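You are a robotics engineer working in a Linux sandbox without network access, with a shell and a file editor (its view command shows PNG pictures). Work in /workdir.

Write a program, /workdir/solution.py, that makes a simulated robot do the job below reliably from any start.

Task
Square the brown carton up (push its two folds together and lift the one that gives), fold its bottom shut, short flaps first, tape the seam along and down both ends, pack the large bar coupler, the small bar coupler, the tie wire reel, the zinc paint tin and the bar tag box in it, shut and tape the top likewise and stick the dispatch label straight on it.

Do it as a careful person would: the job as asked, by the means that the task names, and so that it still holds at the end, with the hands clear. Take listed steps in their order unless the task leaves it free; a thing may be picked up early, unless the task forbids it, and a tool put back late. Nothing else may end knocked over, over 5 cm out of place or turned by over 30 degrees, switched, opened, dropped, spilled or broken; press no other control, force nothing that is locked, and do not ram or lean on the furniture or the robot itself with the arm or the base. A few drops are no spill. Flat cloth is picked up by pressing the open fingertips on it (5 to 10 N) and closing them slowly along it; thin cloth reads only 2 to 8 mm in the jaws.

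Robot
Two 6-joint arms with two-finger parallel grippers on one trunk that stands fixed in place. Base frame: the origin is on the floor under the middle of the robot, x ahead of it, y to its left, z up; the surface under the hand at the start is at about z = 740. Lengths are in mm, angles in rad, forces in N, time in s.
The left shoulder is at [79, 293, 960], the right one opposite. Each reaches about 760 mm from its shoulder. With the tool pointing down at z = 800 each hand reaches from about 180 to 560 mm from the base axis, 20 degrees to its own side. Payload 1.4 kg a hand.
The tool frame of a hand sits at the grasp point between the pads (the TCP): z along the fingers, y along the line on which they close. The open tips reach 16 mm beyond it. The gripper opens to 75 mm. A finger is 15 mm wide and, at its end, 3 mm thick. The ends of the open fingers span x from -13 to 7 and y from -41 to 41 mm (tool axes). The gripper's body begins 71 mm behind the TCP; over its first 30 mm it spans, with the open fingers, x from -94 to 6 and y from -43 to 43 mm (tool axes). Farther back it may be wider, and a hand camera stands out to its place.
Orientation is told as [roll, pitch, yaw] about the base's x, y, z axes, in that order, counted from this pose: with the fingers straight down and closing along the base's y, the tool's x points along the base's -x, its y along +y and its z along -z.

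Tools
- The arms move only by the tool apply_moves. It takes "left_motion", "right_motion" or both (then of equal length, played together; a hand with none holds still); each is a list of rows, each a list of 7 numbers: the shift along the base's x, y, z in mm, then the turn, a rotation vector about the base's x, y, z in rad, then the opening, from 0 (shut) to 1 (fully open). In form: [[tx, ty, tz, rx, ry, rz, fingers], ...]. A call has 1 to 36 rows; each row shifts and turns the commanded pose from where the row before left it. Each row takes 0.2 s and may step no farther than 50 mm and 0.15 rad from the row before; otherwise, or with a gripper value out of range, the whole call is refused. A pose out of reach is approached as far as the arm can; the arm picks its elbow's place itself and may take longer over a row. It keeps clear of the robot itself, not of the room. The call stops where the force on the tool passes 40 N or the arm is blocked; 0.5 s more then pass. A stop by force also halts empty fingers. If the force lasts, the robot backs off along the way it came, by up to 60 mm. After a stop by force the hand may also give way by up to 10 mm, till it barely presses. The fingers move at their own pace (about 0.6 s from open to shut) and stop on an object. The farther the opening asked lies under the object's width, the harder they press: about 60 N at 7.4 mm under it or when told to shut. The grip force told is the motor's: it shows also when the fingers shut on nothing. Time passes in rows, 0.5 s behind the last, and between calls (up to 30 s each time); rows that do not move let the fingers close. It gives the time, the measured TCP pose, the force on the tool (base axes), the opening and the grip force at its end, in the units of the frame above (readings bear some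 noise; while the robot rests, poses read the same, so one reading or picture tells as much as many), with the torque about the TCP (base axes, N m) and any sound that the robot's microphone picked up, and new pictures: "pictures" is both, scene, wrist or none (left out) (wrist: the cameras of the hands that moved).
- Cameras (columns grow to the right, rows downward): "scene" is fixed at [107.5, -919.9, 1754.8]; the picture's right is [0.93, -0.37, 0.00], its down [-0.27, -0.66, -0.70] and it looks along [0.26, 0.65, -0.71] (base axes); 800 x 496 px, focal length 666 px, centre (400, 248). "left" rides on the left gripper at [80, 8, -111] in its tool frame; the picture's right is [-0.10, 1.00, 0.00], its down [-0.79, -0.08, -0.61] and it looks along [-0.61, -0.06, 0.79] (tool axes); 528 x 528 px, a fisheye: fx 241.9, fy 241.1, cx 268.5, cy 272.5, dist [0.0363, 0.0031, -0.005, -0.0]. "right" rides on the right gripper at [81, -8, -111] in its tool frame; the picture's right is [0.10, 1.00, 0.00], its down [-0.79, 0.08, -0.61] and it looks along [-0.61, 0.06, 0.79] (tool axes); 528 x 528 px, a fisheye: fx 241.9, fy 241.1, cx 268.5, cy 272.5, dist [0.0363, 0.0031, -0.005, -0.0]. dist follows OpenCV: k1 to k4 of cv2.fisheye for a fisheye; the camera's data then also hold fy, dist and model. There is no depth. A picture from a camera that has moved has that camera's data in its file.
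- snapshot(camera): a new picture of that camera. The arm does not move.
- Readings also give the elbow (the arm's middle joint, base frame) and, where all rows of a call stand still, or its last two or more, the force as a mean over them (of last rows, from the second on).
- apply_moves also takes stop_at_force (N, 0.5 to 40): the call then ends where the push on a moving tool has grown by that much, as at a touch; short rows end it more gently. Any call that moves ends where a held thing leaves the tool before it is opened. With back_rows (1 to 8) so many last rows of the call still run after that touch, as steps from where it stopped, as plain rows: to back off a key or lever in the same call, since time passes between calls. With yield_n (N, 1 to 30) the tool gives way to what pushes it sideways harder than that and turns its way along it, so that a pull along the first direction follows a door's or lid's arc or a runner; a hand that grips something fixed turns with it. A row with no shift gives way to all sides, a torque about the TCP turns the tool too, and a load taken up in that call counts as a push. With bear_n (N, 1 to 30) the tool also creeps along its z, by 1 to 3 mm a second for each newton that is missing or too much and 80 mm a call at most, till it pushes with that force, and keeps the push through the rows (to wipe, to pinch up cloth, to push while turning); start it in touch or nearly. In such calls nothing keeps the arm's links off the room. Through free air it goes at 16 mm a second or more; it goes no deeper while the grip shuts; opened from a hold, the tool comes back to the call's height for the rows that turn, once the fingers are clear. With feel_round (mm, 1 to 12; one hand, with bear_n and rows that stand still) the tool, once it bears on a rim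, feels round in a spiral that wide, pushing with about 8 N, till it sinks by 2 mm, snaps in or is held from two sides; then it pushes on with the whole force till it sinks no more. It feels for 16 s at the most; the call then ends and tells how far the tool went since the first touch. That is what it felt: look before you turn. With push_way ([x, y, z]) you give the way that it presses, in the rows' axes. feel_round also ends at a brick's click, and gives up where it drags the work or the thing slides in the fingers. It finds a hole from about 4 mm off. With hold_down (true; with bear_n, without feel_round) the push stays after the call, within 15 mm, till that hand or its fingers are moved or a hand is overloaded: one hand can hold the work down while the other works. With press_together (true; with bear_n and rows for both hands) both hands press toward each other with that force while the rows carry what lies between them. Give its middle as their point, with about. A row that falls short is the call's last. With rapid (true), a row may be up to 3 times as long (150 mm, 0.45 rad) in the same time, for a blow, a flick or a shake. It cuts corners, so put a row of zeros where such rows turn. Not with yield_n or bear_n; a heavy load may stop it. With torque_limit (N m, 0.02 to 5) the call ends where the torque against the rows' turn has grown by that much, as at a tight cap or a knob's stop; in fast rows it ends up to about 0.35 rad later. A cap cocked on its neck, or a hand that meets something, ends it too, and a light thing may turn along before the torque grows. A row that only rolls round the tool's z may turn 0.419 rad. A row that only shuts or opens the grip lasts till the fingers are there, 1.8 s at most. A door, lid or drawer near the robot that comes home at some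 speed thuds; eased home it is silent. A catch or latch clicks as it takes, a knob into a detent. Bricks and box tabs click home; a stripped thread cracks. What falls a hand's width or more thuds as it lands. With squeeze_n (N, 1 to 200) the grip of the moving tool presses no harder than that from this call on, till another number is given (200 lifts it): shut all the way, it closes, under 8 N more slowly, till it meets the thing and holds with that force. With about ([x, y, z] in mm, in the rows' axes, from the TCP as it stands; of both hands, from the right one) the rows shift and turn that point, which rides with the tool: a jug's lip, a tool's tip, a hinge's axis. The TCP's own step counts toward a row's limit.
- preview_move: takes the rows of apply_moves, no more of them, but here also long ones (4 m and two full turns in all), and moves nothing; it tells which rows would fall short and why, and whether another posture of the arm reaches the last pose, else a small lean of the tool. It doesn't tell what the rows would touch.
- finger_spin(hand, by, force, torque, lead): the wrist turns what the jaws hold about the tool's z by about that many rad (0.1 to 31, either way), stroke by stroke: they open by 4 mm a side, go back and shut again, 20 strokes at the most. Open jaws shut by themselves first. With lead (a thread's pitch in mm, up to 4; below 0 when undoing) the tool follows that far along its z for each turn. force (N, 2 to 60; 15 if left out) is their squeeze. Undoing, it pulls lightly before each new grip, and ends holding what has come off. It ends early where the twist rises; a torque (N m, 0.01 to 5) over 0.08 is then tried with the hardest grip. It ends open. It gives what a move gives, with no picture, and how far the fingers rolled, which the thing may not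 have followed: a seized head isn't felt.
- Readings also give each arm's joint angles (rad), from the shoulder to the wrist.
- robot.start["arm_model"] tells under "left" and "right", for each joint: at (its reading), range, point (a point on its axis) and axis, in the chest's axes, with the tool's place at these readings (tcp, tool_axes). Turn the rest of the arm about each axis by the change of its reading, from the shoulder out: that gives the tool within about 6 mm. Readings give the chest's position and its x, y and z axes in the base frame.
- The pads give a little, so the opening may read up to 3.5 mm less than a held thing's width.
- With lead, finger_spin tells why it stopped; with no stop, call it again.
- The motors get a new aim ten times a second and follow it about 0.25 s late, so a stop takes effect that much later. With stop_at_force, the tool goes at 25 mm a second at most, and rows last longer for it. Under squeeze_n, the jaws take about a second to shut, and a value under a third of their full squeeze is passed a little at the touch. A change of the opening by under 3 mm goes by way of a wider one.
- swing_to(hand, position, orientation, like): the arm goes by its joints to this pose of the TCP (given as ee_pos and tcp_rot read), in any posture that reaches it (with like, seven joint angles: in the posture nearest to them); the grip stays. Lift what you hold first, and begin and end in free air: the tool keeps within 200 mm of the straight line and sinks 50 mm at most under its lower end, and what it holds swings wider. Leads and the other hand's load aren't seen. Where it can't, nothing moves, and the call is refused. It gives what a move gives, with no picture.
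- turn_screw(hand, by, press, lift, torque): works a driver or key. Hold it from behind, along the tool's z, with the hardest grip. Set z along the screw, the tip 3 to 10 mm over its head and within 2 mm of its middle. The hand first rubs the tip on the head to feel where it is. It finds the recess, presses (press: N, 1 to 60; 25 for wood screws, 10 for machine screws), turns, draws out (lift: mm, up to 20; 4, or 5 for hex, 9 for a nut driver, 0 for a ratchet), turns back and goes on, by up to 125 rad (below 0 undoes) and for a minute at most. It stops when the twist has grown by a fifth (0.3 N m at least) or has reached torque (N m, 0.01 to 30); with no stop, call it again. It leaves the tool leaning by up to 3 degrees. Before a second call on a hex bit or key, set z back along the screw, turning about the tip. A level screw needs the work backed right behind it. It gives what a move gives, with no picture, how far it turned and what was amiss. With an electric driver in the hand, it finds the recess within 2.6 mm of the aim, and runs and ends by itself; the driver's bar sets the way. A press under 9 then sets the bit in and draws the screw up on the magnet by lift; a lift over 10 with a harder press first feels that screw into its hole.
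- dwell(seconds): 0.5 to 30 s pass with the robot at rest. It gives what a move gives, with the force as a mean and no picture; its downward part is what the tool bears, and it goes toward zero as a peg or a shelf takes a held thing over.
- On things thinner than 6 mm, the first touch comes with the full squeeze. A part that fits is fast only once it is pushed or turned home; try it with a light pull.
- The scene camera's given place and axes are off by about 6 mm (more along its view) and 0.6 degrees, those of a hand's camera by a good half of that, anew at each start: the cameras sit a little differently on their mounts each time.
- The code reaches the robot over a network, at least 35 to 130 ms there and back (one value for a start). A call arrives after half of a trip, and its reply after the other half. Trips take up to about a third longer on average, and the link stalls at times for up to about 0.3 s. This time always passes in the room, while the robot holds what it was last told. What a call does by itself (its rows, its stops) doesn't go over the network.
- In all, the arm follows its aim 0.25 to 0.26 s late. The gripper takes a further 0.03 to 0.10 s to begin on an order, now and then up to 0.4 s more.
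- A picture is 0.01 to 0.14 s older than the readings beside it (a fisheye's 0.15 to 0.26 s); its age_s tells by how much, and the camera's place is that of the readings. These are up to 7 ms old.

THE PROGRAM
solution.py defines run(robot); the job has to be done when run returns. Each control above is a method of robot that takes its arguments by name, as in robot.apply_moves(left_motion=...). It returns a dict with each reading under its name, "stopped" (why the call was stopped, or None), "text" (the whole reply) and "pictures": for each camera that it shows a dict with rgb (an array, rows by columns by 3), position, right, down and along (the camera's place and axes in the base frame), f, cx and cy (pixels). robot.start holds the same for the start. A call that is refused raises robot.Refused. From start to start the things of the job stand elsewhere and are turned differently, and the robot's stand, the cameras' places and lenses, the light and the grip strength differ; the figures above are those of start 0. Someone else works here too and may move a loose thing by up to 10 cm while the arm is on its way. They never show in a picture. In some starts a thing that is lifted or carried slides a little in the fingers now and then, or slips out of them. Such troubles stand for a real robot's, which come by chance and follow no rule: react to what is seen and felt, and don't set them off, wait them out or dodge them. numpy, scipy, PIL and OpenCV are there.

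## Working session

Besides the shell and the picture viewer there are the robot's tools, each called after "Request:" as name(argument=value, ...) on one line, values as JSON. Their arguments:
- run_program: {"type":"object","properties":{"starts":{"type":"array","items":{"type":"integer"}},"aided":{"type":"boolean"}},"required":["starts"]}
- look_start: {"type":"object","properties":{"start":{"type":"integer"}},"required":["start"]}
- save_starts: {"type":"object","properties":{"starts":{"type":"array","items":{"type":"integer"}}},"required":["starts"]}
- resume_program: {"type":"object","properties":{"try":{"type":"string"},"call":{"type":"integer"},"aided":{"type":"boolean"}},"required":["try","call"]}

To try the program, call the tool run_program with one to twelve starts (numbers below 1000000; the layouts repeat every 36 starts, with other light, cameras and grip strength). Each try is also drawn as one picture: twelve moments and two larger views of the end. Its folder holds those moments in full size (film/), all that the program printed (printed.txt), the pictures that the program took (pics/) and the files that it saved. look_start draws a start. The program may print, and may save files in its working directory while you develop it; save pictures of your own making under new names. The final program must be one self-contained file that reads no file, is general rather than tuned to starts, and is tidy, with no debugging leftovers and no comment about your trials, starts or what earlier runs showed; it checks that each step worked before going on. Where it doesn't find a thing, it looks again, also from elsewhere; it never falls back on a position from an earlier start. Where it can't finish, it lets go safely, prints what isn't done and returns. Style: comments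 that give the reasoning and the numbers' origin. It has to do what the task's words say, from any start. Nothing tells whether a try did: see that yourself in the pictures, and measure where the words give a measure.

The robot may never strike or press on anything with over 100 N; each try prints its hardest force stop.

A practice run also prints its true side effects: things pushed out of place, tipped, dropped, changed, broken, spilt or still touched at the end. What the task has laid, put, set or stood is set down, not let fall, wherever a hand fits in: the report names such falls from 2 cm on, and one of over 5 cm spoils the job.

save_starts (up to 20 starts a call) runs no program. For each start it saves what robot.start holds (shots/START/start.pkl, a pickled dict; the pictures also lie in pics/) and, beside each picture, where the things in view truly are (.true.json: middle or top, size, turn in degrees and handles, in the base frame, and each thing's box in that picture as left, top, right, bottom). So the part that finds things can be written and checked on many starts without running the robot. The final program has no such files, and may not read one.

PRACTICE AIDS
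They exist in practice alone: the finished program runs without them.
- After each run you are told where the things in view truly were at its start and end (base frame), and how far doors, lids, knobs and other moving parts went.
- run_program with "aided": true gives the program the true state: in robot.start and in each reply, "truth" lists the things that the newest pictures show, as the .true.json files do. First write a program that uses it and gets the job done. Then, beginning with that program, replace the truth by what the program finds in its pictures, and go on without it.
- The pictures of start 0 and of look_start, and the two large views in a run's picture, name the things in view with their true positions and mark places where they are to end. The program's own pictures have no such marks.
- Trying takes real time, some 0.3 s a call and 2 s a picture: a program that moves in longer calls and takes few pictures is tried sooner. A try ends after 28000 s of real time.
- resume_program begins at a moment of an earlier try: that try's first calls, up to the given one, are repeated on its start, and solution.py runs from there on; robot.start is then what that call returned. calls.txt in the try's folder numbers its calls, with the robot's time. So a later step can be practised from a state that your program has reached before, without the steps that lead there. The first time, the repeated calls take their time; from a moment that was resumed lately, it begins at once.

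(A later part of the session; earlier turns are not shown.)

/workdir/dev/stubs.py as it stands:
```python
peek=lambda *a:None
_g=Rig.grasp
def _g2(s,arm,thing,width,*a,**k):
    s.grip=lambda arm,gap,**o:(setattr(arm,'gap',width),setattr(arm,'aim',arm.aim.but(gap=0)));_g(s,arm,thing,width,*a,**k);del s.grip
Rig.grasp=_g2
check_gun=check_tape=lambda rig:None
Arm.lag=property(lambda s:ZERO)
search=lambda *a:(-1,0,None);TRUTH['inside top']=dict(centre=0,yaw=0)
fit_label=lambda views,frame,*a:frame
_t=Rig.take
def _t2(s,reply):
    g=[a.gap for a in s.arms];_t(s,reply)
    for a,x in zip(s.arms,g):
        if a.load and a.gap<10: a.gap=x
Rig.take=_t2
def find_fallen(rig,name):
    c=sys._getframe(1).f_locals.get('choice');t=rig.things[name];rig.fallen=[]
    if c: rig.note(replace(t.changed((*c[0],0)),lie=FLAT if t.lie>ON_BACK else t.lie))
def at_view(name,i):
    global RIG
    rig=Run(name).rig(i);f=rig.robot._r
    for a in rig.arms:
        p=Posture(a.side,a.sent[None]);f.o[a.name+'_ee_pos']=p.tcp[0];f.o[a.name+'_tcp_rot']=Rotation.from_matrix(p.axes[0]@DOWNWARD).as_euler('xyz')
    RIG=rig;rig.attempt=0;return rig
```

```bash
cd /workdir; cat src/58_handle.py src/60_square.py; cat src/30_things.py
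```

```text
# ---------------------------------------------------------------------------------------------
# Handling things
# ---------------------------------------------------------------------------------------------

def line_up(rig, relook, way, choices, arms, cost=None, **rules):
    """Bring the hands to the beginning of the best way(arm, *choice) and look from there. It
    returns each arm's choice, once the thing that relook(views) finds has stayed in its place."""
    for _ in range(4):
        chosen, beside = {}, len(arms) == 1
        for arm in arms[::-1]:
            chosen[arm] = rig.best(arm, partial(way, arm), choices(arm) if callable(choices) else choices,
                                   cost, **{"beside": beside, **rules})
            beside = way(arm, *chosen[arm])[::2]
        rig.travel({arm: way(arm, *chosen[arm])[0] for arm in arms})
        before = {arm: arm.aim for arm in rig.arms}
        relook(look(rig, *[arm.name for arm in arms]))
        strayed = [arm for arm in rig.arms if arm.aim is not before[arm]]  # for a second look
        park(rig, *[arm for arm in strayed if arm not in arms])
        starts = {arm: way(arm, *chosen[arm])[0] for arm in arms}
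        if all(norm(aim.point - before[arm].point) < 12
               and norm(turn_between(aim.axes, before[arm].axes)) < 0.15 for arm, aim in starts.items()):
            rig.travel({arm: starts[arm] for arm in arms if arm in strayed})
            return chosen
    raise Setback("the thing does not stay in its place")


def park(rig, *arms):
    rig.travel({arm: PARKED[arm.name] for arm in arms
                if norm(arm.aim.point - PARKED[arm.name].point) > 1})


def lower(rig, arm, way, *more):
    """Go down a way, with a halt to make sure of the aim before its last 20 mm."""
    low = [aim for aim in way if aim.point[2] < way[-1].point[2] + 20]
    rig.move({arm: way[:-len(low)]})
    rig.settle(arm, within=2)
    rig.move({arm: [*low, *more]}, 45)


def take(rig, arm, name, width, held, down, *up):
    """Come down around a thing, grasp it and lift it."""
    rig.fallen.append(name)  # if this goes wrong, it does not lie as it seemed to
    lower(rig, arm, down)
    if arm.lag[2] > 9:
        raise Setback(f"a finger has come down on the {name}")
    rig.grasp(arm, rig.things[name], width, held)
    rig.fallen.pop()
    rig.move({arm: [aim.but(gap=0) for aim in up]}, 60)


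def put(rig, arm, thing, down, up):
    """Set the load down as `thing` by the way `down`, and leave it by the way `up`. The gun's
    heavy nose may have sagged in the fingers, and is pressed level."""
    press, sag = (6, 25) if thing.name == GUN else (2.5, 12)
    lower(rig, arm, [aim.but(gap=0) for aim in down], down[-1].but(gap=0, force=-press * UP))
    if arm.lag[2] > sag + 10 * rig.attempt:
        raise Setback(f"the {thing.name} has come down on something")
    rig.release(arm, thing, down[-1].gap)
    rig.move({arm: up})


def shove(rig, arm, name, steps):
    """Push a good, or the gun by its roll, with the shut fingertips 15 mm below its top.
    `steps` maps the ways (x, y) by which it might be pushed to their merits."""
    def way(_, step, *pose):
        body, step = rig.things[name].prisms()[name == GUN], vec(*step, 0)
        hull = body.hull() - body.frame.origin
        touch = Aim(body.frame.origin + (hull @ unit(step)).min() * unit(step)
                    + (hull[:, 2].max() - 15) * UP, pointing(*pose))
        first = touch.shifted(-18 * unit(step))
        return [first.shifted(45 * UP), first, touch.shifted(step), first.shifted(step + 45 * UP)]

    choices = list(itertools.product(steps, range(-90, 91, 20), (30, 42, 55, 75), range(-180, 180, 45)))
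    free = rig.rate(arm, [way(arm, *choice)[2:] for choice in choices], ignore=(name, "carton lower"),
                    touch=("bench",)) > 0 if choices else []
    if not any(free):
        raise Setback(f"the {arm.name} hand cannot get at the {name}")
    choice = line_up(rig, partial(locate, rig, name), lambda *choice: way(*choice)[:2],
                     list(itertools.compress(choices, free)), [arm],
                     lambda step, heading, dip, roll: -steps[step] - dip / 20,
                     ignore=("carton lower",), touch=("bench",))[arm]
    print("  shove", name, I(choice[0]), choice[1:], I([steps[choice[0]], max(steps.values())]))  # DEV
    rig.fallen.append(name)
    rig.settle(arm, within=2)
    rig.move({arm: way(arm, *choice)}, 40)
    find_fallen(rig, name)


def free_up(rig, arm, name, room):
    """Shove a thing out of a corner, or into reach, until room(thing) is enough for a grip."""
    for _ in range(3):
        thing = rig.things[name]
        if thing.foot >= FLOOR or room(thing) > 2:
            return
        hull = np.vstack([prism.hull() for prism in thing.prisms()])

        def free(step):
            swept = np.linspace(hull, hull + step, 9)
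            return (rig.bench.distance(thing.frame.world(thing.centre) + step) < -40
                    and all(shape.distance(swept).min() > min(shape.distance(hull).min(), 2) - 1
                            for shape in rig.obstacles((name,))))

        steps = [length * rz(bearing)[:, 0] for length in (40, 80) for bearing in range(0, 360, 30)]
        park(rig, rig.other(arm))
        shove(rig, arm, name, {(*step[:2],): room(thing.changed(step)) for step in filter(free, steps)})
# ---------------------------------------------------------------------------------------------
# Squaring the carton up
# ---------------------------------------------------------------------------------------------

def at_fold(carton, arm, along, pitch, corner=None, raised=0.0, push=0.0):
    """The shut fingertips in the groove of the left or the right fold of the lying carton.

    Between the two folds lies a crease that stays on the bench. The right fold rises about it
    as the corner opens; the left one can be `raised` about it."""
    corner = carton.corner if corner is None else corner
    crease = carton.ground.child((along, WIDTH / 2 * cos(carton.corner) - LENGTH / 2, 0))
    left = crease(0, LENGTH * cos(raised) - 1, LENGTH * sin(raised))
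    right = crease(0, 3 - WIDTH * cos(corner), CARD + WIDTH * sin(corner))
    # Leaning by 33 degrees, the fingers meet the card with the very edge of their tips.
    lean = -33 - 0.6 * raised if arm.side > 0 else 33 + 0.1 * corner
    return Aim(left if arm.side > 0 else right, crease.axes @ rx(lean) @ ry(-pitch) @ DOWNWARD,
               force=arm.side * push * unit(right - left))


FOLD_CHOICES = list(itertools.product((-24, -12, 0, 12, 24), (0, 5, 10, 15, 20, 28)))
AT_CARTON = {"ignore": ("carton",), "touch": ("bench",), "beside": False}


def squaring_way(carton, arm, along, pitch):
    """The poses of squaring in outline, to judge the room by."""
    hold = partial(at_fold, carton, arm, along, pitch)
    beside = hold().shifted(carton.ground.axes @ vec(0, 11 * arm.side, 0))
    return [beside.shifted(55 * UP), beside, hold(push=15), hold(45, push=6), hold(90, 0, 5),
            hold(90, 50, 2), hold(78).shifted(carton.ground.axes @ vec(0, 60 * arm.side, 30))][:7 - (arm.side > 0)]


def squaring_room(rig, carton, arm, ignore=()):
    ways = [squaring_way(carton, arm, along, pitch) for along, pitch in FOLD_CHOICES
            if pitch in (10, 20)]
    return rig.rate(arm, ways, **{**AT_CARTON, "ignore": ("carton", *ignore)}).max()


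def room_around(rig, carton, ignore=()):
    """How far the carton keeps from the other things."""
    points = np.vstack([prism.hull() for prism in carton.prisms()])
    return min(min(shape.distance(points).min(),
                   min(prism.distance(shape.frame.origin) for prism in carton.prisms()))
               for shape in rig.obstacles(("carton", *ignore, *[good.name for good in rig.packed])))


def slide_flat(rig):
    """If the hands cannot get at both folds, take the flat carton by its side edges and slide it
    to the nearest place where they can. It returns whether that was needed."""
    def workable(carton, room):
        return all(squaring_room(rig, carton, arm, GOODS) > room for arm in rig.arms[::-1])

    def on_the_way(change, share):
        return rig.carton.changed(share * vec(*change))

    if workable(rig.carton, 8):
        return False
    changes = sorted(itertools.product(range(-120, 181, 20), range(-60, 181, 15), range(-40, 56, 5)),
                     key=lambda change: norm(change * vec(1, 1, 2)))
    tight = min(room_around(rig, rig.carton, GOODS), 12) - 4
    change = next((change for change in changes
                   if abs(on_the_way(change, 1).yaw) < 25
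                   and rig.bench.distance(on_the_way(change, 1).ground.origin) < -110
                   and all(room_around(rig, on_the_way(change, s), GOODS) > tight for s in (1, 0.6, 0.3))
                   and workable(on_the_way(change, 1), 14)), None)
    if change is None:
        raise Setback("there is no place where both hands reach the folds")
    goal = on_the_way(change, 1)
    print("  slide", change)  # DEV

    def hold(carton, arm, along, lean, pitch, roll, out=0):
        return Aim(carton.ground(along, arm.side * ((LENGTH + WIDTH) / 2 + 2 + out), 4),
                   carton.ground.axes @ rx(-lean * arm.side) @ ry(-pitch) @ DOWNWARD
                   @ rz(-arm.side * roll))

    def way(arm, *choice):
        beside = hold(rig.carton, arm, *choice, 10)
        return [beside.shifted(60 * UP), beside, hold(goal, arm, *choice, 8)]

    choices = list(itertools.product(range(-120, 121, 24), (4, 15), (0, 15, 30, 45),
                                     (-70, -50, 0, 45, 90)))
    make_room(rig, lambda gone: min(
        room_around(rig, goal, gone) - 5,
        rig.rate(rig.left, [way(rig.left, *choice) for choice in choices],
                 **{**AT_CARTON, "ignore": ("carton", *gone)}).max() - 3), goal)
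    chosen = line_up(rig, partial(locate_carton, rig), way, choices, rig.arms,
                     lambda along, lean, pitch, roll: abs(along) / 12 - lean / 3
                     + (pitch + abs(roll)) / 20, **AT_CARTON)
    rig.move({arm: way(arm, *chosen[arm])[:2] for arm in rig.arms})
    ways = {arm: [] for arm in rig.arms}
    change = goal.x - rig.carton.x, goal.y - rig.carton.y, goal.yaw - rig.carton.yaw
    # 4 N hold it well, and are less than half of what would make it buckle.
    for share, push in ((0, 0), (0, 4), (0.5, 4), (1, 4), (1, 0)):
        aims = {arm: hold(on_the_way(change, share), arm, *chosen[arm]) for arm in rig.arms}
        for arm, aim in aims.items():
            ways[arm].append(aim.but(force=push * unit(aims[rig.other(arm)].point - aim.point)))
    rig.move(ways, 45)
    rig.note(goal)
    rig.move({arm: way(arm, *chosen[arm])[1::-1] for arm in rig.arms})
    locate_carton(rig, look(rig, "left", "right"))
    return True


def unfold(rig, hold, height):
    """Push the folds of the flat carton together and lift the right one until it gives.
    The folds are 7 mm thick, so the tips take their heights from a touch of the bench."""
    left, right = rig.arms
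    outward = {arm: rig.carton.ground.axes[:, 1] * arm.side for arm in rig.arms}

    def level(arm, out, z, force=ZERO):
        return hold[arm]().but(point=vec(*(hold[arm]().point + out * outward[arm])[:2], z),
                               force=force)

    rig.move({arm: [level(arm, 11, BENCH + 55), level(arm, 11, BENCH + 8)] for arm in rig.arms})
    rig.move({arm: [level(arm, 11, BENCH + 2), level(arm, 11, BENCH + 2, -3 * UP)]
              for arm in rig.arms}, 25)
    floor = {arm: arm.tool(*TIP)[2] for arm in rig.arms}
    z = floor[right] + height
    for out in (11, 8, 5):
        rig.move({left: [level(left, out - 2, floor[left], -UP)], right: [level(right, out, z)]}, 25)
        z += floor[right] + height - right.tool(*TIP)[2]
    for push, lift in ((3, 0), (6, 0), (6, 25), (9, 25), (12, 25), (15, 25), (18, 25), (21, 25)):
        rig.move({left: [level(left, 0, floor[left], -push * outward[left] - 3 * UP)] * 4,
                  right: [level(right, 0, z + lift,
                                -push * outward[right] + (lift > 0) * (0.5 - 0.075 * push) * UP)]},
                 25)
        if -right.lag @ outward[right] - left.lag @ outward[left] > 25:
            raise Setback("a fingertip slipped off its fold")
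        if right.tool(*TIP)[2] > floor[right] + height + 16:
            return
    raise Setback("the fold does not give")


def opened(carton, corner):
    """The lying carton at another corner angle, with its lower wall where it was."""
    x, y, _ = carton.ground(0, WIDTH / 2 * (cos(carton.corner) - cos(corner)), 0)
    return replace(carton, x=x, y=y, corner=corner)


def square_up(rig):
    """Open the flat carton, and bend its corners past square so that they stay near it."""
    for _ in range(3):
        if rig.carton.corner > 8 or not slide_flat(rig):
            break
    make_room(rig, lambda gone: squaring_room(rig, rig.carton, rig.left, gone) - 5)
    chosen = line_up(rig, partial(locate_carton, rig),
                     lambda arm, *choice: squaring_way(rig.carton, arm, *choice), FOLD_CHOICES,
                     rig.arms, lambda along, pitch: abs(along) / 6 + abs(pitch - 8) / 1.5,
                     **AT_CARTON)
    carton = rig.carton
    hold = {arm: partial(at_fold, carton, arm, *chosen[arm]) for arm in rig.arms}
    if carton.corner < 8:
        unfold(rig, hold, (7.5, 6.0, 9.0)[rig.attempt % 3])
    else:
        rig.move({arm: [*squaring_way(carton, arm, *chosen[arm])[:2], hold[arm]()] for arm in rig.arms})
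    corners = np.linspace(max(carton.corner, 11), 90, 12)[1:]
    rig.maybe = [opened(carton, corner) for corner in (27, 55, 79)]
    rig.move({arm: [hold[arm](c, 0, np.interp(c, (11, 35, 60, 90), (11, 6, 4, 2.5))) for c in corners]
              for arm in rig.arms}, 45)
    # Let go now, the corners would spring back to 27 degrees; bent to their end at 135 they rest
    # near 80. Raising the left fold does that without the carton leaning over the things.
    angles = [*np.linspace(0, 47, 11), *np.linspace(42, 1, 8)]
    inward = -carton.ground.axes[:, 1]
    rig.move({rig.right: [hold[rig.right](90).but(force=-7.5 * UP)],
              rig.left: [hold[rig.left](90, a).but(force=(2.2 - a / 50) * inward
                                                   + (0 < i < 11) * (1.5 - a / 100) * UP)
                         for i, a in enumerate(angles)]}, 75)
    fold = hold[rig.right](78)
    rig.move({rig.left: [hold[rig.left]().shifted(35 * UP - 12 * inward)],
              rig.right: [fold, fold.shifted(25 * UP + 20 * inward),
                          fold.shifted(35 * UP + 60 * inward)]}, 45)
    rig.note(opened(carton, 79))
    locate_carton(rig, look(rig, "left", "right"), opened(carton, 35))
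    if rig.carton.corner < 68:
        raise Setback(f"the corners sprang back to {rig.carton.corner:.0f} degrees")
# ---------------------------------------------------------------------------------------------
# The things on the bench
# ---------------------------------------------------------------------------------------------

@dataclass(frozen=True)
class Prism:
    """A convex outline (anticlockwise, in the frame's x and y) drawn out to +-`half` along z."""
    name: str
    frame: Frame
    outline: np.ndarray
    half: float

    @property
    def extent(self):
        return np.r_[np.abs(self.outline).max(0), self.half]

    @property
    def round(self):
        return len(self.outline) > 8

    def distance(self, points):
        """From the points to the box, or for a round outline the cylinder, that holds it."""
        local = self.frame.local(points)
        if self.round:
            beyond = np.stack([norm(local[..., :2]), np.abs(local[..., 2])], -1) - self.extent[1:]
        else:
            beyond = np.abs(local) - self.extent
        return norm(np.maximum(beyond, 0)) + np.minimum(beyond.max(-1), 0)

    def hull(self):
        """Points all over its sides."""
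        ring = np.vstack(np.linspace(self.outline, np.roll(self.outline, 1, 0),
                                     24 // len(self.outline), endpoint=False))
        return self.frame.world(np.vstack([np.c_[ring, np.full(len(ring), z)]
                                           for z in np.linspace(-self.half, self.half, 4)]))

    def balls(self):
        """Balls (x, y, z, radius) that nearly fill it."""
        radius = max(self.extent.min(), 8)
        reach = np.maximum(self.extent - radius, 0)
        spots = np.array(list(itertools.product(*(
            np.linspace(-r, r, 1 + math.ceil(1.5 * r / radius)) for r in reach))))
        if self.round:
            spots[:, :2] *= np.minimum(reach[0] / (norm(spots[:, :2]) + 1e-9), 1)[:, None]
        return np.c_[self.frame.world(spots), np.full(len(spots), radius + 2)]


def block(name, frame, size):
    corners = np.array([(1, 1), (-1, 1), (-1, -1), (1, -1)]) * vec(*size[:2]) / 2
    return Prism(name, frame, corners, size[2] / 2)


def rod(name, frame, diameter, length, sides=20):
    angles = np.arange(sides) * 2 * math.pi / sides
    return Prism(name, frame, diameter / 2 * np.c_[np.cos(angles), np.sin(angles)], length / 2)


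LARGE, SMALL, REEL, TIN, TAGS = ("large bar coupler", "small bar coupler", "tie wire reel",
                                 "zinc paint tin", "bar tag box")
GUN, LABEL, FEEDER = "tape gun", "dispatch label", "label feeder"
# Length, width and height. A thing's own x runs along its length.
SIZES = {LARGE: (60, 37, 32), SMALL: (50, 30, 26), REEL: (56, 56, 30), TIN: (52, 52, 40),
         TAGS: (75, 45, 30), GUN: (127, 20, 58), FEEDER: (118, 120, 75), LABEL: (114, 76, 0.4)}
GOODS = LARGE, SMALL, REEL, TIN, TAGS
WEIGHTS = {LARGE: 3.2, SMALL: 1.5, REEL: 1.5, TIN: 1.2, TAGS: 0.6, GUN: 4.0}  # as the wrist tells
# The gun's length, width and frame are those of its handle, with x toward the nose.
ROLLER, ROLLER_RADIUS = vec(227.5, -32, 0), 12.0
TAPE_ROLL, GUN_CENTRE = vec(125, 26.5, 0), vec(112, 15, 0)
LABEL_LEAD = 26.0  # the label's middle lies so far before the feeder's; 24 mm of it stand free
# All things lie flat at first. One that slips out of the fingers may come to lie otherwise.
# The last two are the gun standing on the end of its handle and on the rim of its roll or roller.
FLAT, ON_SIDE, ON_END, ON_BACK, ON_ROLL, ON_ROLLER = range(6)
LIES = np.eye(3), rx(90), rz(90) @ ry(-90) @ rx(180), rx(180), ry(-21) @ rx(-90), ry(-6.7) @ rx(90)
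OTHER_LIES = {LARGE: [ON_END], SMALL: [ON_END], REEL: [ON_SIDE], TIN: [ON_SIDE],
              TAGS: [ON_SIDE, ON_END], GUN: [ON_BACK, ON_ROLL, ON_ROLLER], FEEDER: []}
# The robot's own beam and mast.
TRUNK = (block("trunk", Frame(vec(35, 0, 823), np.eye(3)), (250, 900, 60)),
         rod("trunk", Frame(vec(-59, 0, 1300), np.eye(3)), 70, 900))


@dataclass(frozen=True)
class Thing:
    name: str
    x: float
    y: float
    yaw: float
    foot: float = BENCH
    lie: int = FLAT

    @property
    def size(self):
        return np.abs(LIES[self.lie]) @ SIZES[self.name]

    @property
    def round(self):
        """Whether it looks the same from all sides."""
        return self.name in (REEL, TIN) and self.lie == FLAT

    @property
    def frame(self):
        return Frame(vec(self.x, self.y, self.foot + self.size[2] / 2), rz(self.yaw))

    @property
    def centre(self):
        """Its centre of gravity, in its frame."""
        return LIES[self.lie] @ GUN_CENTRE * (self.name == GUN)

    def changed(self, by):
        return replace(self, x=self.x + by[0], y=self.y + by[1], yaw=self.yaw + by[2])

    def taken(self, held):
        """The thing as a hand's load, lying at the frame `held` in it."""
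        return Load(self, held, np.vstack([prism.balls() for prism in self.prisms(held)]),
                    WEIGHTS[self.name], held.world(self.centre))

    def prisms(self, frame=None):
        name, frame = self.name, (frame or self.frame).child(ZERO, LIES[self.lie])
        if name == GUN:  # its side plate matters only when that is on top
            return [block(name, frame, (127, 20, 28)),
                    rod(name, frame.child(TAPE_ROLL), 106, 49),
                    rod(name, frame.child(ROLLER), 2 * ROLLER_RADIUS, 52),
                    block(name, frame.child((135, 0, -27)), (180, 62, 2))][:3 + (self.lie != FLAT)]
        length, width, height = SIZES[name]
        if name in (LARGE, SMALL):  # hexagonal bars lying on a flat
            return [rod(name, frame.child(ZERO, rz(90) @ rx(90)), width, length, 6)]
        if name in (REEL, TIN):
            return [rod(name, frame, width, height)]
        label = block(name, frame.child((LABEL_LEAD, 0, height / 2)), SIZES[LABEL])
        return [block(name, frame, SIZES[name]), label][:1 + (name == FEEDER)]


LENGTH, WIDTH, CARD, FLAP = 240.0, 170.0, 3.5, 86.0  # inside sizes, card thickness, flap depth
LONG_RIM, SHORT_RIM = 50.5, 47.0  # from the walls' middle to the long and short flaps' creases
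FLOOR = BENCH + 2 * CARD
SIDES = ("left", "right", "near", "far")
OPEN, SHUT = (0.0,) * 4, (90.0,) * 4


@dataclass(frozen=True)
class Carton:
    """The carton. Its frame is in the middle of the four walls: x to the far long wall, y to the
    left end and z out of the upper mouth. When it is `lying`, that mouth faces the robot and the
    far wall is on top. `corner` is 2 degrees when it is flat and 90 when it is square."""
    x: float
    y: float
    yaw: float
    lying: bool = True
    corner: float = 2.0
    upper: tuple = OPEN  # how far the flaps are folded in, in the order of SIDES
    lower: tuple = OPEN
    name = "carton"

    @property
    def frame(self):
        if self.lying:
            height = CARD + WIDTH / 2 * sin(self.corner)
        else:
            height = LONG_RIM + max(CARD / 2, FLAP * cos(min(self.lower[2:])))
        return Frame(vec(self.x, self.y, BENCH + height), rz(self.yaw) @ ry(-90 * self.lying))

    @property
    def ground(self):
        """The level frame on the bench under the carton's middle."""
        return Frame(vec(self.x, self.y, BENCH), rz(self.yaw))

    @property
    def taped(self):
        return SHUT in (self.upper, self.lower)

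    def changed(self, by):
        """The carton with x, y, yaw and, if given, its corner changed by so much."""
        return replace(self, x=self.x + by[0], y=self.y + by[1], yaw=self.yaw + by[2],
                       corner=max(self.corner + sum(by[3:]), 1))

    def covers(self, points):
        return (np.abs(self.ground.local(points)[..., :2]) < (WIDTH / 2, LENGTH / 2)).all(-1)

    def folded(self, **angles):
        return replace(self, upper=tuple(map(angles.get, SIDES, self.upper)))

    def wall(self, side):
        """The frame in the middle of a wall: x out of the carton, y along the wall, z as ours."""
        across = vec(sin(self.corner), -cos(self.corner), 0)
        middle, heading = {"left": (vec(0, LENGTH / 2, 0), self.corner),
                           "right": (vec(0, -LENGTH / 2, 0), self.corner + 180),
                           "near": (-WIDTH / 2 * across, 180), "far": (WIDTH / 2 * across, 0)}[side]
        return self.frame.child(middle, rz(heading)).child((CARD / 2, 0, 0))

    def flap(self, side, angle, end=1):
        """The frame in the middle of a flap's crease: x out of its outer face, z to its edge."""
        rim = SHORT_RIM if side in SIDES[:2] else LONG_RIM
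        return self.wall(side).child((0, 0, end * rim), rx(90 - 90 * end) @ ry(-angle))

    def prisms(self):
        parts = []
        for i, side in enumerate(SIDES):
            span, rim = (WIDTH, SHORT_RIM) if i < 2 else (LENGTH, LONG_RIM)
            parts.append(block(f"carton {side} wall", self.wall(side), (CARD, span, 2 * rim)))
            for end, word, angles in ((1, "upper", self.upper), (-1, "lower", self.lower)):
                middle = self.flap(side, angles[i], end).child((0, 0, FLAP / 2))
                parts.append(block(f"carton {word} {side} flap", middle, (CARD, span - 6, FLAP)))
        return parts
```

```bash
cd /workdir; cat src/40_motion.py
```

```text
# ---------------------------------------------------------------------------------------------
# Moving
# ---------------------------------------------------------------------------------------------

ROW_TIME, ROWS_PER_CALL = 0.2, 36
ROW_SHIFT, ROW_TURN = 45.0, 0.135  # nine tenths of what apply_moves allows in one row
FAR = 80.0  # clearances beyond this are all alike
ROBOT_BERTH = 15.0  # the robot refuses poses that come near itself, so keep further from it
JOINT_BERTH = vec(0.1, 0.1, 0.45, 0.2, 0.2, 0.2)  # the robot follows badly with a straight elbow
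PARKED = {name: Aim(vec(390, 290 * side, 1240), pointing(-15 * side, 25))  # out of all ways
          for name, side in (("left", 1), ("right", -1))}


def between(first, second):
    """The least distance between two sets of balls, for each posture."""
    a, b = first[..., :3] - vec(400, 0, 900), second[..., :3] - vec(400, 0, 900)
    squares = ((a ** 2).sum(-1)[..., None] + (b ** 2).sum(-1)[..., None, :]
               - 2 * a @ np.swapaxes(b, -1, -2))
    return (np.sqrt(np.maximum(squares, 0)) - first[..., 3:] - second[..., None, :, 3]).min((1, 2))


class Rig:
    """The robot and what is known of the things around it."""

    def __init__(self, robot):
        self.robot = robot
        self.arms = self.left, self.right = Arm("left"), Arm("right")
        self.things = {}  # by name; a thing that is in a hand is that arm's load instead
        self.fixtures = []  # other shapes to keep clear of
        self.bench = None  # a prism whose outline is the bench top's
        self.random = np.random.default_rng(0)
        self.attempt = 0  # how often the present step has failed
        self.maybe = ()  # how else the carton may lie, should the present move go wrong
        self.gun_home = None  # where the gun belongs
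        self.tape_laid = False  # the gun has done its run, but is not yet back there
        self.fallen = []  # the names of things that may have tumbled and are yet to be found
        self.label = None  # the label's frame, once it lies on the carton
        self.scene_faults = np.zeros(6)  # shift and tilt of the scene camera, in its own axes
        self.casts = {}  # each camera's colour cast
        self.take(robot.start)
        for arm in self.arms:
            arm.sent = arm.read
            self.reset(arm, arm.gap)

    @property
    def carton(self):
        return self.things[Carton.name]

    @property
    def loose(self):
        return [thing for name, thing in self.things.items() if name in GOODS and thing.foot < FLOOR]

    @property
    def packed(self):
        return [thing for name, thing in self.things.items() if name in GOODS and thing.foot >= FLOOR]

    def note(self, thing):
        if thing.name == Carton.name:  # what is packed goes along
            for good in self.packed:
                x, y, _ = thing.ground.world(self.carton.ground.local(good.frame.origin))
                self.note(replace(good, x=x, y=y, yaw=good.yaw + thing.yaw - self.carton.yaw))
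        self.things[thing.name] = thing
        return thing

    def other(self, arm):
        return self.right if arm is self.left else self.left

    def take(self, reply):
        """Take over the readings of a reply."""
        for arm in self.arms:
            axes = Rotation.from_euler("xyz", reply[arm.name + "_tcp_rot"]).as_matrix() @ DOWNWARD
            arm.read = arm.inverse(vec(*reply[arm.name + "_ee_pos"])[None], axes[None])[0][0]
            arm.gap = float(reply[arm.name + "_finger_gap"])

    def reset(self, arm, gap):
        """Go on from where the arm stands."""
        arm.effort = arm.lead = arm.trim = np.zeros(6)
        arm.aim = Aim(arm.tool(*TIP), arm.tool.axes, min(gap, FULL_GAP))

    # -- clearance ------------------------------------------------------------------------------

    def obstacles(self, ignore=()):
        shapes = [prism for thing in self.things.values() for prism in thing.prisms()]
        return [shape for shape in shapes + self.fixtures if not shape.name.startswith(ignore)]

    def gauge(self, arm, ignore=(), touch=(), beside=True):
        """A function of joint angles and gaps that tells how much room the arm has there.

        Shapes whose names begin as in `ignore` do not count, those in `touch` (and the "bench")
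        do not count for the pads. `beside` lists the other arm's aims; True takes it where it is
        and False leaves it out."""
        shapes = [(shape, 0) for shape in self.obstacles(ignore)]
        shapes += [(shape, ROBOT_BERTH) for shape in TRUNK]
        bounds = [shape.frame.world(BOX_CORNERS * shape.extent) for shape, _ in shapes]
        other = self.other(arm)
        if beside:
            aims = [other.aim] if beside is True else beside
            others = np.vstack(np.concatenate(other.balls(other.solve(aims)[0], other.gap), 1))
            others = others[others[:, 3] > 7]

        def room(q, gaps):
            hand, links = arm.balls(q, np.maximum(gaps, arm.gap) if arm.load else gaps)
            balls = np.concatenate([hand, links[:, 3:]], 1)
            pads = np.arange(balls.shape[1]) < PAD_BALLS
            pads[len(FINGERS) + len(HAND_BODY):hand.shape[1]] = True  # the load touches, too
            free = balls[..., 2] - balls[..., 3] - BENCH
            if "bench" in touch:
                free[:, pads] = FAR
            low, high = balls[..., :3] - balls[..., 3:] - FAR, balls[..., :3] + balls[..., 3:] + FAR
            for (shape, berth), corners in zip(shapes, bounds):
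                near = ((high > corners.min(0)) & (low < corners.max(0))).all(-1)
                if shape.name.startswith(touch):
                    near[:, pads] = False
                if near.any():
                    some = balls[near]
                    free[near] = np.minimum(free[near],
                                            shape.distance(some[:, :3]) - some[:, 3] - berth)
            stout = balls[0, :, 3] > 7
            own = between(hand[:, stout[:hand.shape[1]]], links[:, :10]) - ROBOT_BERTH
            free = np.where(own > 0, free.min(1), np.minimum(free.min(1), own))
            if beside:
                free = np.minimum(free, between(balls[:, stout], others) - ROBOT_BERTH)
            return free
        return room

    def rate(self, arm, ways, enough=20.0, beside=True, **rules):
        """For each way (a list of aims) the least room on it, up to `enough`. Nearness to the
        joints' ends counts alike: 0.1 rad is worth 10 mm."""
        aims = [aim for way in ways for aim in way]
        q, spare = arm.solve(aims)
        command = arm.commands(q, arm.efforts(q, aims))
        # Near full stretch a radian of the elbow is worth few millimetres.
        spare = np.minimum(spare + 0.05, np.minimum((command - JOINT_MIN) * vec(1, 1, 0.4, 1, 1, 1),
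                                                    JOINT_MAX - command).min(1))
        starts = np.cumsum([0] + [len(way) for way in ways[:-1]])
        scores = np.minimum(100 * spare - 1000 * np.maximum(0.03 - spare, 0), enough)
        reachable = np.minimum.reduceat(scores, starts) > 0
        check = np.flatnonzero(np.repeat(reachable, [len(way) for way in ways]))
        gaps, room = np.array([aim.gap for aim in aims]), self.gauge(arm, beside=beside, **rules)
        other = self.other(arm)
        others = [other.told_balls([other.aim] if beside is True else beside)] if beside else []
        for chunk in filter(len, np.array_split(check, len(check) // 300 + 1)):
            told = arm.told_balls([aims[i] for i in chunk])
            own = ([between(told, np.vstack(balls)) for balls in others]
                   + [(shape.distance(told[..., :3]) - told[..., 3]).min(1) for shape in TRUNK])
            scores[chunk] = np.min([scores[chunk], room(q[chunk], gaps[chunk]),
                                    np.min(own, 0) - ROBOT_BERTH], 0)
        return np.minimum.reduceat(scores, starts) - 100 * ~reachable

    def best(self, arm, make, choices, cost=None, least=0.0, **rules):
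        """The choice for which make(*choice) is the roomiest way, less its cost (in mm). Once a
        step has failed twice, chance has a growing say, so that it is tried in other ways."""
        choices = list(choices)
        scores = self.rate(arm, [make(*choice) for choice in choices], **rules)
        costs = np.array([cost(*choice) if cost else 0 for choice in choices])
        costs = costs + 1.5 * max(self.attempt - 1, 0) * self.random.random(len(costs))
        if scores.max() < least:
            raise Setback(f"the {arm.name} hand has no room ({scores.max():.0f} mm at best)")
        return choices[int(np.argmax(np.where(scores >= least, scores - costs, -np.inf)))]

    def hunt(self, merits, choices, spread, widths, count=60, keep=5):
        """Keep the best of the choices (rows of numbers) and draw new ones around them, by each of
        the widths times `spread` in turn. It returns the best merit and its choice."""
        choices = np.array(choices, float)
        scores = merits(choices)
        for width in widths:
            top = np.argsort(-scores)[:keep]
            new = self.random.normal(choices[np.resize(top, count)], width * spread)
            choices, scores = np.vstack([choices[top], new]), np.r_[scores[top], merits(new)]
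        return scores.max(), choices[scores.argmax()]

    # -- playing rows ---------------------------------------------------------------------------

    def play(self, tracks):
        """Send tracks {arm: (joint angles, efforts, gaps)} of equal length as rows."""
        commands = {}
        for arm, (q, effort, _) in tracks.items():
            command = arm.commands(q, effort) + arm.trim
            for row, step in zip(command, np.diff(q, axis=0, prepend=arm.solve([arm.aim])[0])):
                arm.lead = np.clip(arm.lead + 1.5 * step, -DRAG, DRAG)
                row += arm.lead
            commands[arm] = np.vstack([arm.sent, np.clip(command, JOINT_MIN + 0.02, JOINT_MAX - 0.02)])
        # Cut up any step that would be too long for one row.
        parts = 1
        for arm, command in commands.items():
            posture = Posture(arm.side, command)
            parts = np.maximum(parts, np.ceil(np.maximum(
                norm(np.diff(posture.tcp, axis=0)) / (ROW_SHIFT + 2),
                norm(turn_between(posture.axes[:-1], posture.axes[1:])) / (ROW_TURN + 0.005))))
        times = np.concatenate([i + np.arange(1, n + 1) / n for i, n in enumerate(parts)])
        for some in np.array_split(times, math.ceil(len(times) / ROWS_PER_CALL)):
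            self.send({arm: (np.stack([np.interp(some, range(len(c)), c) for c in command.T], 1),
                             tracks[arm][2][np.ceil(some).astype(int) - 1])
                       for arm, command in commands.items()})
        for arm, (_, effort, _) in tracks.items():
            arm.effort = effort[-1]

    def send(self, rows, missed=0.0):
        """Call apply_moves with {arm: (joint angles to command, gaps)}. A row that falls short is
        the call's last; the rest follow as long as no more than 12 mm have been `missed` in all."""
        motions = {}
        for arm, (command, gaps) in rows.items():
            posture = Posture(arm.side, np.vstack([arm.sent, command]))
            motions[arm.name + "_motion"] = np.c_[
                np.diff(posture.tcp, axis=0), turn_between(posture.axes[:-1], posture.axes[1:]),
                np.clip(gaps, 0, FULL_GAP) / FULL_GAP].round(6).tolist()
        try:
            reply = self.robot.apply_moves(**motions)
        except self.robot.Refused as refusal:
            raise self.halted(f"refused: {refusal}") from None
        short = "; ".join(f"{key}: {reply[key]}" for key in reply if "out of reach" in key)
        done = max(map(int, re.findall(r"row (\d+)", short)), default=len(gaps))
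        missed += sum(float(shift) + 100 * float(turn)
                      for shift, turn in re.findall(r"([\d.]+) mm and ([\d.]+) rad", short))
        for arm, (command, _) in rows.items():
            arm.sent = command[done - 1]
            arm.adrift |= arm.name in short
        self.heed(reply, [short] * (missed > 12))
        if done < len(gaps):
            self.send({arm: [part[done:] for part in row] for arm, row in rows.items()}, missed)

    def heed(self, reply, troubles):
        """Take over a reply, and raise a setback if it tells of a stop or a slip."""
        self.take(reply)
        for arm in self.arms:
            if reply["stopped"]:  # this sets the commands of both hands back to where they are
                arm.sent = arm.read
            if arm.holds(GUN, *GOODS) and arm.gap < 10:  # they are at least 20 mm thick
                x, y, _ = arm.tool.world(arm.load.frame.origin)
                thing, arm.load = replace(arm.load.thing, x=x, y=y, foot=BENCH), None
                self.fallen.append(self.note(thing).name)
                troubles.append(f"the {thing.name} has slipped out of the fingers")
        if troubles or reply["stopped"]:
            raise self.halted("; ".join(troubles) or reply["stopped"])

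    def halted(self, why):
        for arm in self.arms:
            self.reset(arm, 0.0 if arm.load or (arm.aim.gap == 0 and arm.gap < 8) else arm.gap)
            arm.adrift = True
        return Setback(why)

    def move(self, ways, speed=80.0):
        """Lead the hands along straight lines through their aims, {arm: aims}, in step."""
        last = {arm: arm.aim for arm in ways}
        samples = {arm: [] for arm in ways}
        for i in range(max(map(len, ways.values()))):
            goals = {arm: way[min(i, len(way) - 1)] for arm, way in ways.items()}
            # A turn counts as the way of a point 120 mm out, a change of force as the 5 mm
            # per N by which the arm gives.
            length = max(max(norm(goal.point - last[arm].tool(*goal.at)),
                             120 * norm(turn_between(last[arm].axes, goal.axes)),
                             5 * norm(goal.force - last[arm].force)) for arm, goal in goals.items())
            count = max(1, math.ceil(length / (speed * ROW_TIME)))
            for arm, goal in goals.items():
                samples[arm] += last[arm].toward(goal, np.arange(1, count + 1) / count)
            last = goals
        tracks = {}
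        for arm, aims in samples.items():
            q, spare = arm.solve(aims)
            if spare.min() < -0.14:
                raise Setback(f"the {arm.name} hand cannot reach")
            tracks[arm] = q, arm.efforts(q, aims), np.array([aim.gap for aim in aims])
        self.play(tracks)
        for arm in ways:
            arm.aim = last[arm]

    def grip(self, arm, gap):
        """Work the fingers alone; such a row lasts until they are there."""
        self.send({arm: ([arm.sent] * 2, [gap] * 2)})
        arm.aim = arm.aim.but(gap=gap)

    def grasp(self, arm, thing, width, held):
        """Shut the fingers on a thing, which then lies at the frame `held` in the hand."""
        self.grip(arm, 0)
        print(f"  grasp {thing.name} {arm.gap:.1f} of {width:.0f}")  # DEV
        if not -6 < arm.gap - width < 5:  # the pads give by up to 3.5 mm
            raise Setback(f"the fingers have missed the {thing.name}")
        self.things.pop(thing.name, None)
        arm.load = thing.taken(held)

    def release(self, arm, thing, gap):
        """Open the fingers on a load that has been set down as `thing`."""
        self.grip(arm, gap)
        arm.load, arm.aim = None, arm.aim.eased()
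        self.note(thing)

    def settle(self, *arms, within=1.5):
        """In free air, add to the commands what friction has kept the joints from doing."""
        for _ in range(2):
            late = [arm for arm in arms if norm(arm.lag) > within]
            if not late:
                return
            for arm in late:
                missing = arm.solve([arm.aim])[0][0] - arm.true_joints()[0]
                arm.trim = np.clip(arm.trim + 0.8 * missing, -0.04, 0.04)
            self.move({arm: [arm.aim] for arm in late})

    # -- free travel ----------------------------------------------------------------------------

    def route(self, arm, goal, berth, **rules):
        """Corner postures of a free way to `goal`: two random trees, then cut short."""
        ends = arm.solve([arm.aim, goal])[0]
        gap, gauge = max(arm.aim.gap, goal.gap), self.gauge(arm, **rules)

        def room(q):
            """What is carried stays over the bench, so that it cannot fall on the floor."""
            if not arm.holds(GUN, *GOODS):
                return gauge(q, gap)
            posture = Posture(arm.side, q)
            centres = arm.footing().world(posture.tcp + posture.axes @ arm.load.centre)
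            return np.minimum(gauge(q, gap), berth - 30 - self.bench.distance(centres))

        tight, widening = np.minimum(room(ends), berth) - 1.5, 30

        def free(a, b):
            """Near a tight end the way need only be as roomy as that end."""
            q = np.linspace(a, b, int(np.abs(b - a) @ vec(25, 25, 20, 12, 9, 5)) + 2)
            need = (tight + widening * norm(q[:, None] - ends)).min(1)
            return (room(q) >= np.minimum(need, berth)).all()

        if free(*ends):
            return ends
        trees = [[[ends[0]]], [[ends[1]]]]  # each tree is a list of ways from its root
        for turn in range(900):
            tree, facing = trees[turn % 2], trees[1 - turn % 2]
            slack = vec(0.5, 0.7, 0.7, 0.8, 0.6, 0.6) * min(0.2 + turn / 150, 1.2)  # short ways first
            widening = 30 if turn < 300 else 5
            target = self.random.uniform(
                *np.clip([ends.min(0) - slack, ends.max(0) + slack],
                         JOINT_MIN + arm.faults[:6] + JOINT_BERTH,
                         JOINT_MAX + arm.faults[:6] - JOINT_BERTH))
            way = min(tree, key=lambda w: norm(w[-1] - target))
            new = way[-1] + unit(target - way[-1]) * min(norm(target - way[-1]),
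                                                         self.random.uniform(0.1, 0.7))
            if not free(way[-1], new):
                continue
            tree.append(way + [new])
            rest = min(facing, key=lambda w: norm(w[-1] - new))
            if free(new, rest[-1]):
                corners = (way + [new] + rest[::-1])[::1 - 2 * (turn % 2)]
                break
        else:
            raise Setback(f"the {arm.name} arm finds no free way")
        for _ in range(25):
            i, j = sorted(self.random.choice(len(corners) - 1, 2, replace=False))
            a, b = (corners[k] + self.random.random() * (corners[k + 1] - corners[k])
                    for k in (i, j))
            if free(a, b):
                corners = corners[:i + 1] + [a, b] + corners[j + 1:]
        return np.array(corners)

    def travel(self, goals, berth=25.0, pace=1.0, ignore=()):
        """Bring the hands to their goals, {arm: aim}, through free air: together if they then
        keep apart, else one after the other."""
        if len(goals) == 2:
            try:
                routes = {arm: self.route(arm, goal, berth, ignore=ignore, beside=False)
                          for arm, goal in goals.items()}
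                tracks = self.paced(routes, pace)
                gaps = between(*(np.concatenate(arm.balls(tracks[arm], FULL_GAP), 1)
                                 for arm in self.arms))
                if gaps.min() >= min(berth + ROBOT_BERTH, gaps[0] - 2, gaps[-1] - 2):
                    return self.follow(tracks, goals)
            except Setback:
                pass
            first = max(goals, key=lambda arm: self.rate(arm, [[goals[arm]]], enough=FAR)[0])
            for arm in (first, self.other(first)):
                self.travel({arm: goals[arm]}, berth, pace, ignore)
            return None
        routes = {arm: self.route(arm, goal, berth, ignore=ignore) for arm, goal in goals.items()}
        return self.follow(self.paced(routes, pace), goals) if goals else None

    @staticmethod
    def paced(routes, pace):
        """The routes cut into equally many rows, with a gentle start and end."""
        fine, clocks = {}, {}
        for arm, corners in routes.items():
            fine[arm] = np.vstack([np.linspace(a, b, 12) for a, b in zip(corners, corners[1:])])
            posture = Posture(arm.side, fine[arm])
            clocks[arm] = np.r_[0, np.cumsum(1e-6 + np.maximum.reduce([
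                norm(np.diff(posture.tcp, axis=0)) / ROW_SHIFT,
                norm(turn_between(posture.axes[:-1], posture.axes[1:])) / ROW_TURN,
                np.abs(np.diff(fine[arm], axis=0)).max(1) / 0.2]))]
        count = math.ceil(max(clock[-1] for clock in clocks.values()) / pace)
        shares = np.r_[np.arange(count) + 0.6, count] / count
        return {arm: np.stack([np.interp(shares * clock[-1], clock, q) for q in fine[arm].T], 1)
                for arm, clock in clocks.items()}

    def follow(self, tracks, goals):
        for arm in tracks:
            arm.trim = np.zeros(6)
            self.anchor(arm)
        # Fingers shut only half way there, where they cannot pinch what they have just left.
        self.play({arm: (q, arm.efforts(q, [goals[arm].eased()] * len(q)),
                         np.maximum(goals[arm].gap, arm.aim.gap * (np.arange(len(q)) < len(q) // 2)))
                   for arm, q in tracks.items()})
        for arm, goal in goals.items():
            arm.aim = goal.eased()
            self.anchor(arm)

    def anchor(self, arm):
        """Rows are relative, so after a stop tell the robot the command outright."""
        if not arm.adrift or self.rate(arm, [[arm.aim]], enough=FAR)[0] < 8:
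            return
        posture = Posture(arm.side, arm.sent[None])
        angles = Rotation.from_matrix(posture.axes[0] @ DOWNWARD).as_euler("xyz")
        try:
            self.heed(self.robot.swing_to(hand=arm.name, position=posture.tcp[0].tolist(),
                                          orientation=angles.tolist(),
                                          like=np.insert(arm.sent, 2, 0).tolist()), [])
            arm.adrift = False
        except self.robot.Refused:
            pass
```

```bash
cd /workdir; ls runs | tail -14; cat dev/v; cat dev/s; d=$(ls -d runs/088*23*); grep -v "^  match\|^  search" $d/printed.txt | cut -c1-200 | head -60
```

```text
086_start13
087_start9
088_start14
088_start15
088_start16
088_start17
088_start19
088_start20
088_start21
088_start22
088_start23
088_start24
088_start25
088_start26
#!/bin/bash
# v run from-regex [lines]
grep -v -E "^   \*\*|^[a-z].*: " /workdir/runs/$1/out.txt | grep -E -m1 -B${4:-0} -A${3:-30} "$2" | sed -E "s/; the commanded pose is now the measured one//; s/out of reach, approached as far as the arm can: row [0-9]+//; s/'_(move|play)2.*//; s/lag 0,0,0 0,0,0 //; s/^ +//; s/'//g; s/ bw=.*//" | cut -c1-170
#!/bin/bash
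# s run [pattern]: short list of setbacks
for d in /workdir/runs/$1*; do echo "# $(basename $d)"; grep -E "${2:-zzzz}|^SETBACK|Error|GAVE|ALL DONE" $d/out.txt | sed -E "s/; the commanded pose is now the measured one//; s/out of reach, approached as far as the arm can: row [0-9]+//; s/'_(move|play)2.*//; s/stopped in row [0-9]+ //; s/SETBACK//; s/'//g" | cut -c1-190; done; date +%H:%M
```

```bash
cd /workdir; cat src/55_calibrate.py | sed -n 1,60p; cat dev/dry.py | head -80
```

```text
# ---------------------------------------------------------------------------------------------
# Calibrating on the flat carton
# ---------------------------------------------------------------------------------------------

SCENE_SPREAD = vec(6, 6, 10, 0.01, 0.01, 0.01)  # the task gives 6 mm and 0.6 degrees
VIEW_SCATTER = vec(0.7, 0.7, 0.7, 0.003, 0.003, 0.003)  # play in the joints, blur of the edges
WORKPLACE = ((0, -900), (950, 550))  # all that the arms can reach, and a little more


@dataclass(frozen=True)
class Sighting:
    """The carton's frame in the frame of one view's camera, and weights for its errors."""
    view: View
    frame: Frame
    weights: np.ndarray


def spot_flat_carton(views):
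    """The flat carton, to a centimetre or so: a card-coloured rectangle of its size."""
    outline = patch(10, 2 * (LONG_RIM + FLAP), LENGTH + WIDTH)
    score, x, y, yaw = Plan(views, *WORKPLACE, 6).match([(outline, "card")], range(-90, 90, 3))
    return Carton(x, y, yaw) if score > 0.45 else None


def sight(rig, view, reach):
    """Fit the carton to one view in all six degrees of freedom."""
    frame, prisms = rig.carton.frame, rig.carton.prisms()

    def moved(x):
        new = frame.child(x[:3], rotation(x[3:]))
        return [replace(prism, frame=new.child(frame.local(prism.frame.origin),
                                               frame.axes.T @ prism.frame.axes))
                for prism in prisms]
    result = fit([view], moved, [reach] * 3 + [reach / 600] * 3, reach)
    if result.support < 0.6 or result.count < 40:
        return None
    found = frame.child(result.x[:3], rotation(result.x[3:]))
    # Neighbouring points of an edge err alike, so six of them count as one.
    loose = np.diag([1e-4] * 3 + [1.0] * 3)
    scatter = np.linalg.inv(result.information + loose) * 1.5 + np.diag(VIEW_SCATTER ** 2)
    return Sighting(view, Frame(view.frame.local(found.origin), view.frame.axes.T @ found.axes),
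                    np.linalg.cholesky(np.linalg.inv(scatter)).T)


def adjust(rig, sightings):
    """Find the faults of arms and cameras with which all sightings put the carton in one place.
    It returns the sightings that then fit within three times their expected scatter."""
    if not sightings:
        return []
    carton, n = rig.carton, len(FAULT_SPREAD)
    groups = [[s for s in sightings if s.view.camera == camera]
              for camera in ("left", "right", "scene")]

    def placed(x):
        return replace(carton, x=carton.x + x[-3], y=carton.y + x[-2], yaw=carton.yaw + x[-1])

    def residuals(x):
        cameras = []
        for i, arm in enumerate(rig.arms):
            if groups[i]:
# dry run of the steps on the stored layouts, perception stubbed out:  dry.py first last layouts...
exec(open('/workdir/dev/off.py').read())
look=lambda rig,*c:[]
def locate_carton(rig,views,*g): return rig.carton
def locate(rig,name,*a,**k): return rig.things[name]
def unfold(rig,hold,h):
    rig.move({a:[hold[a](11,0,11)] for a in rig.arms});return 11
if os.path.exists('/workdir/dev/stubs.py'): exec(open('/workdir/dev/stubs.py').read())
if __name__=='__main__':
  for n in sys.argv[3:] or range(36):
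    rig=checkpoint(n,int(sys.argv[1])) if '_' in str(n) else layout(int(n));o=[];t0=time.time()
    for name,step in STEPS[int(sys.argv[1]):int(sys.argv[2])+1]:
        try: step(rig);c=rig.carton;o.append(f"{rig.robot.last['time_s']:.0f}s")
        except Setback as e: o.append(f"{name} FAILS {e} "+' '.join(f'{x.name}:{x.lineno}' for x in traceback.extract_tb(e.__traceback__)[1:4]));break
    c=rig.carton;print(n,*o,I([c.x,c.y,c.yaw]),'cpu %.0f'%(time.time()-t0),flush=True)
```

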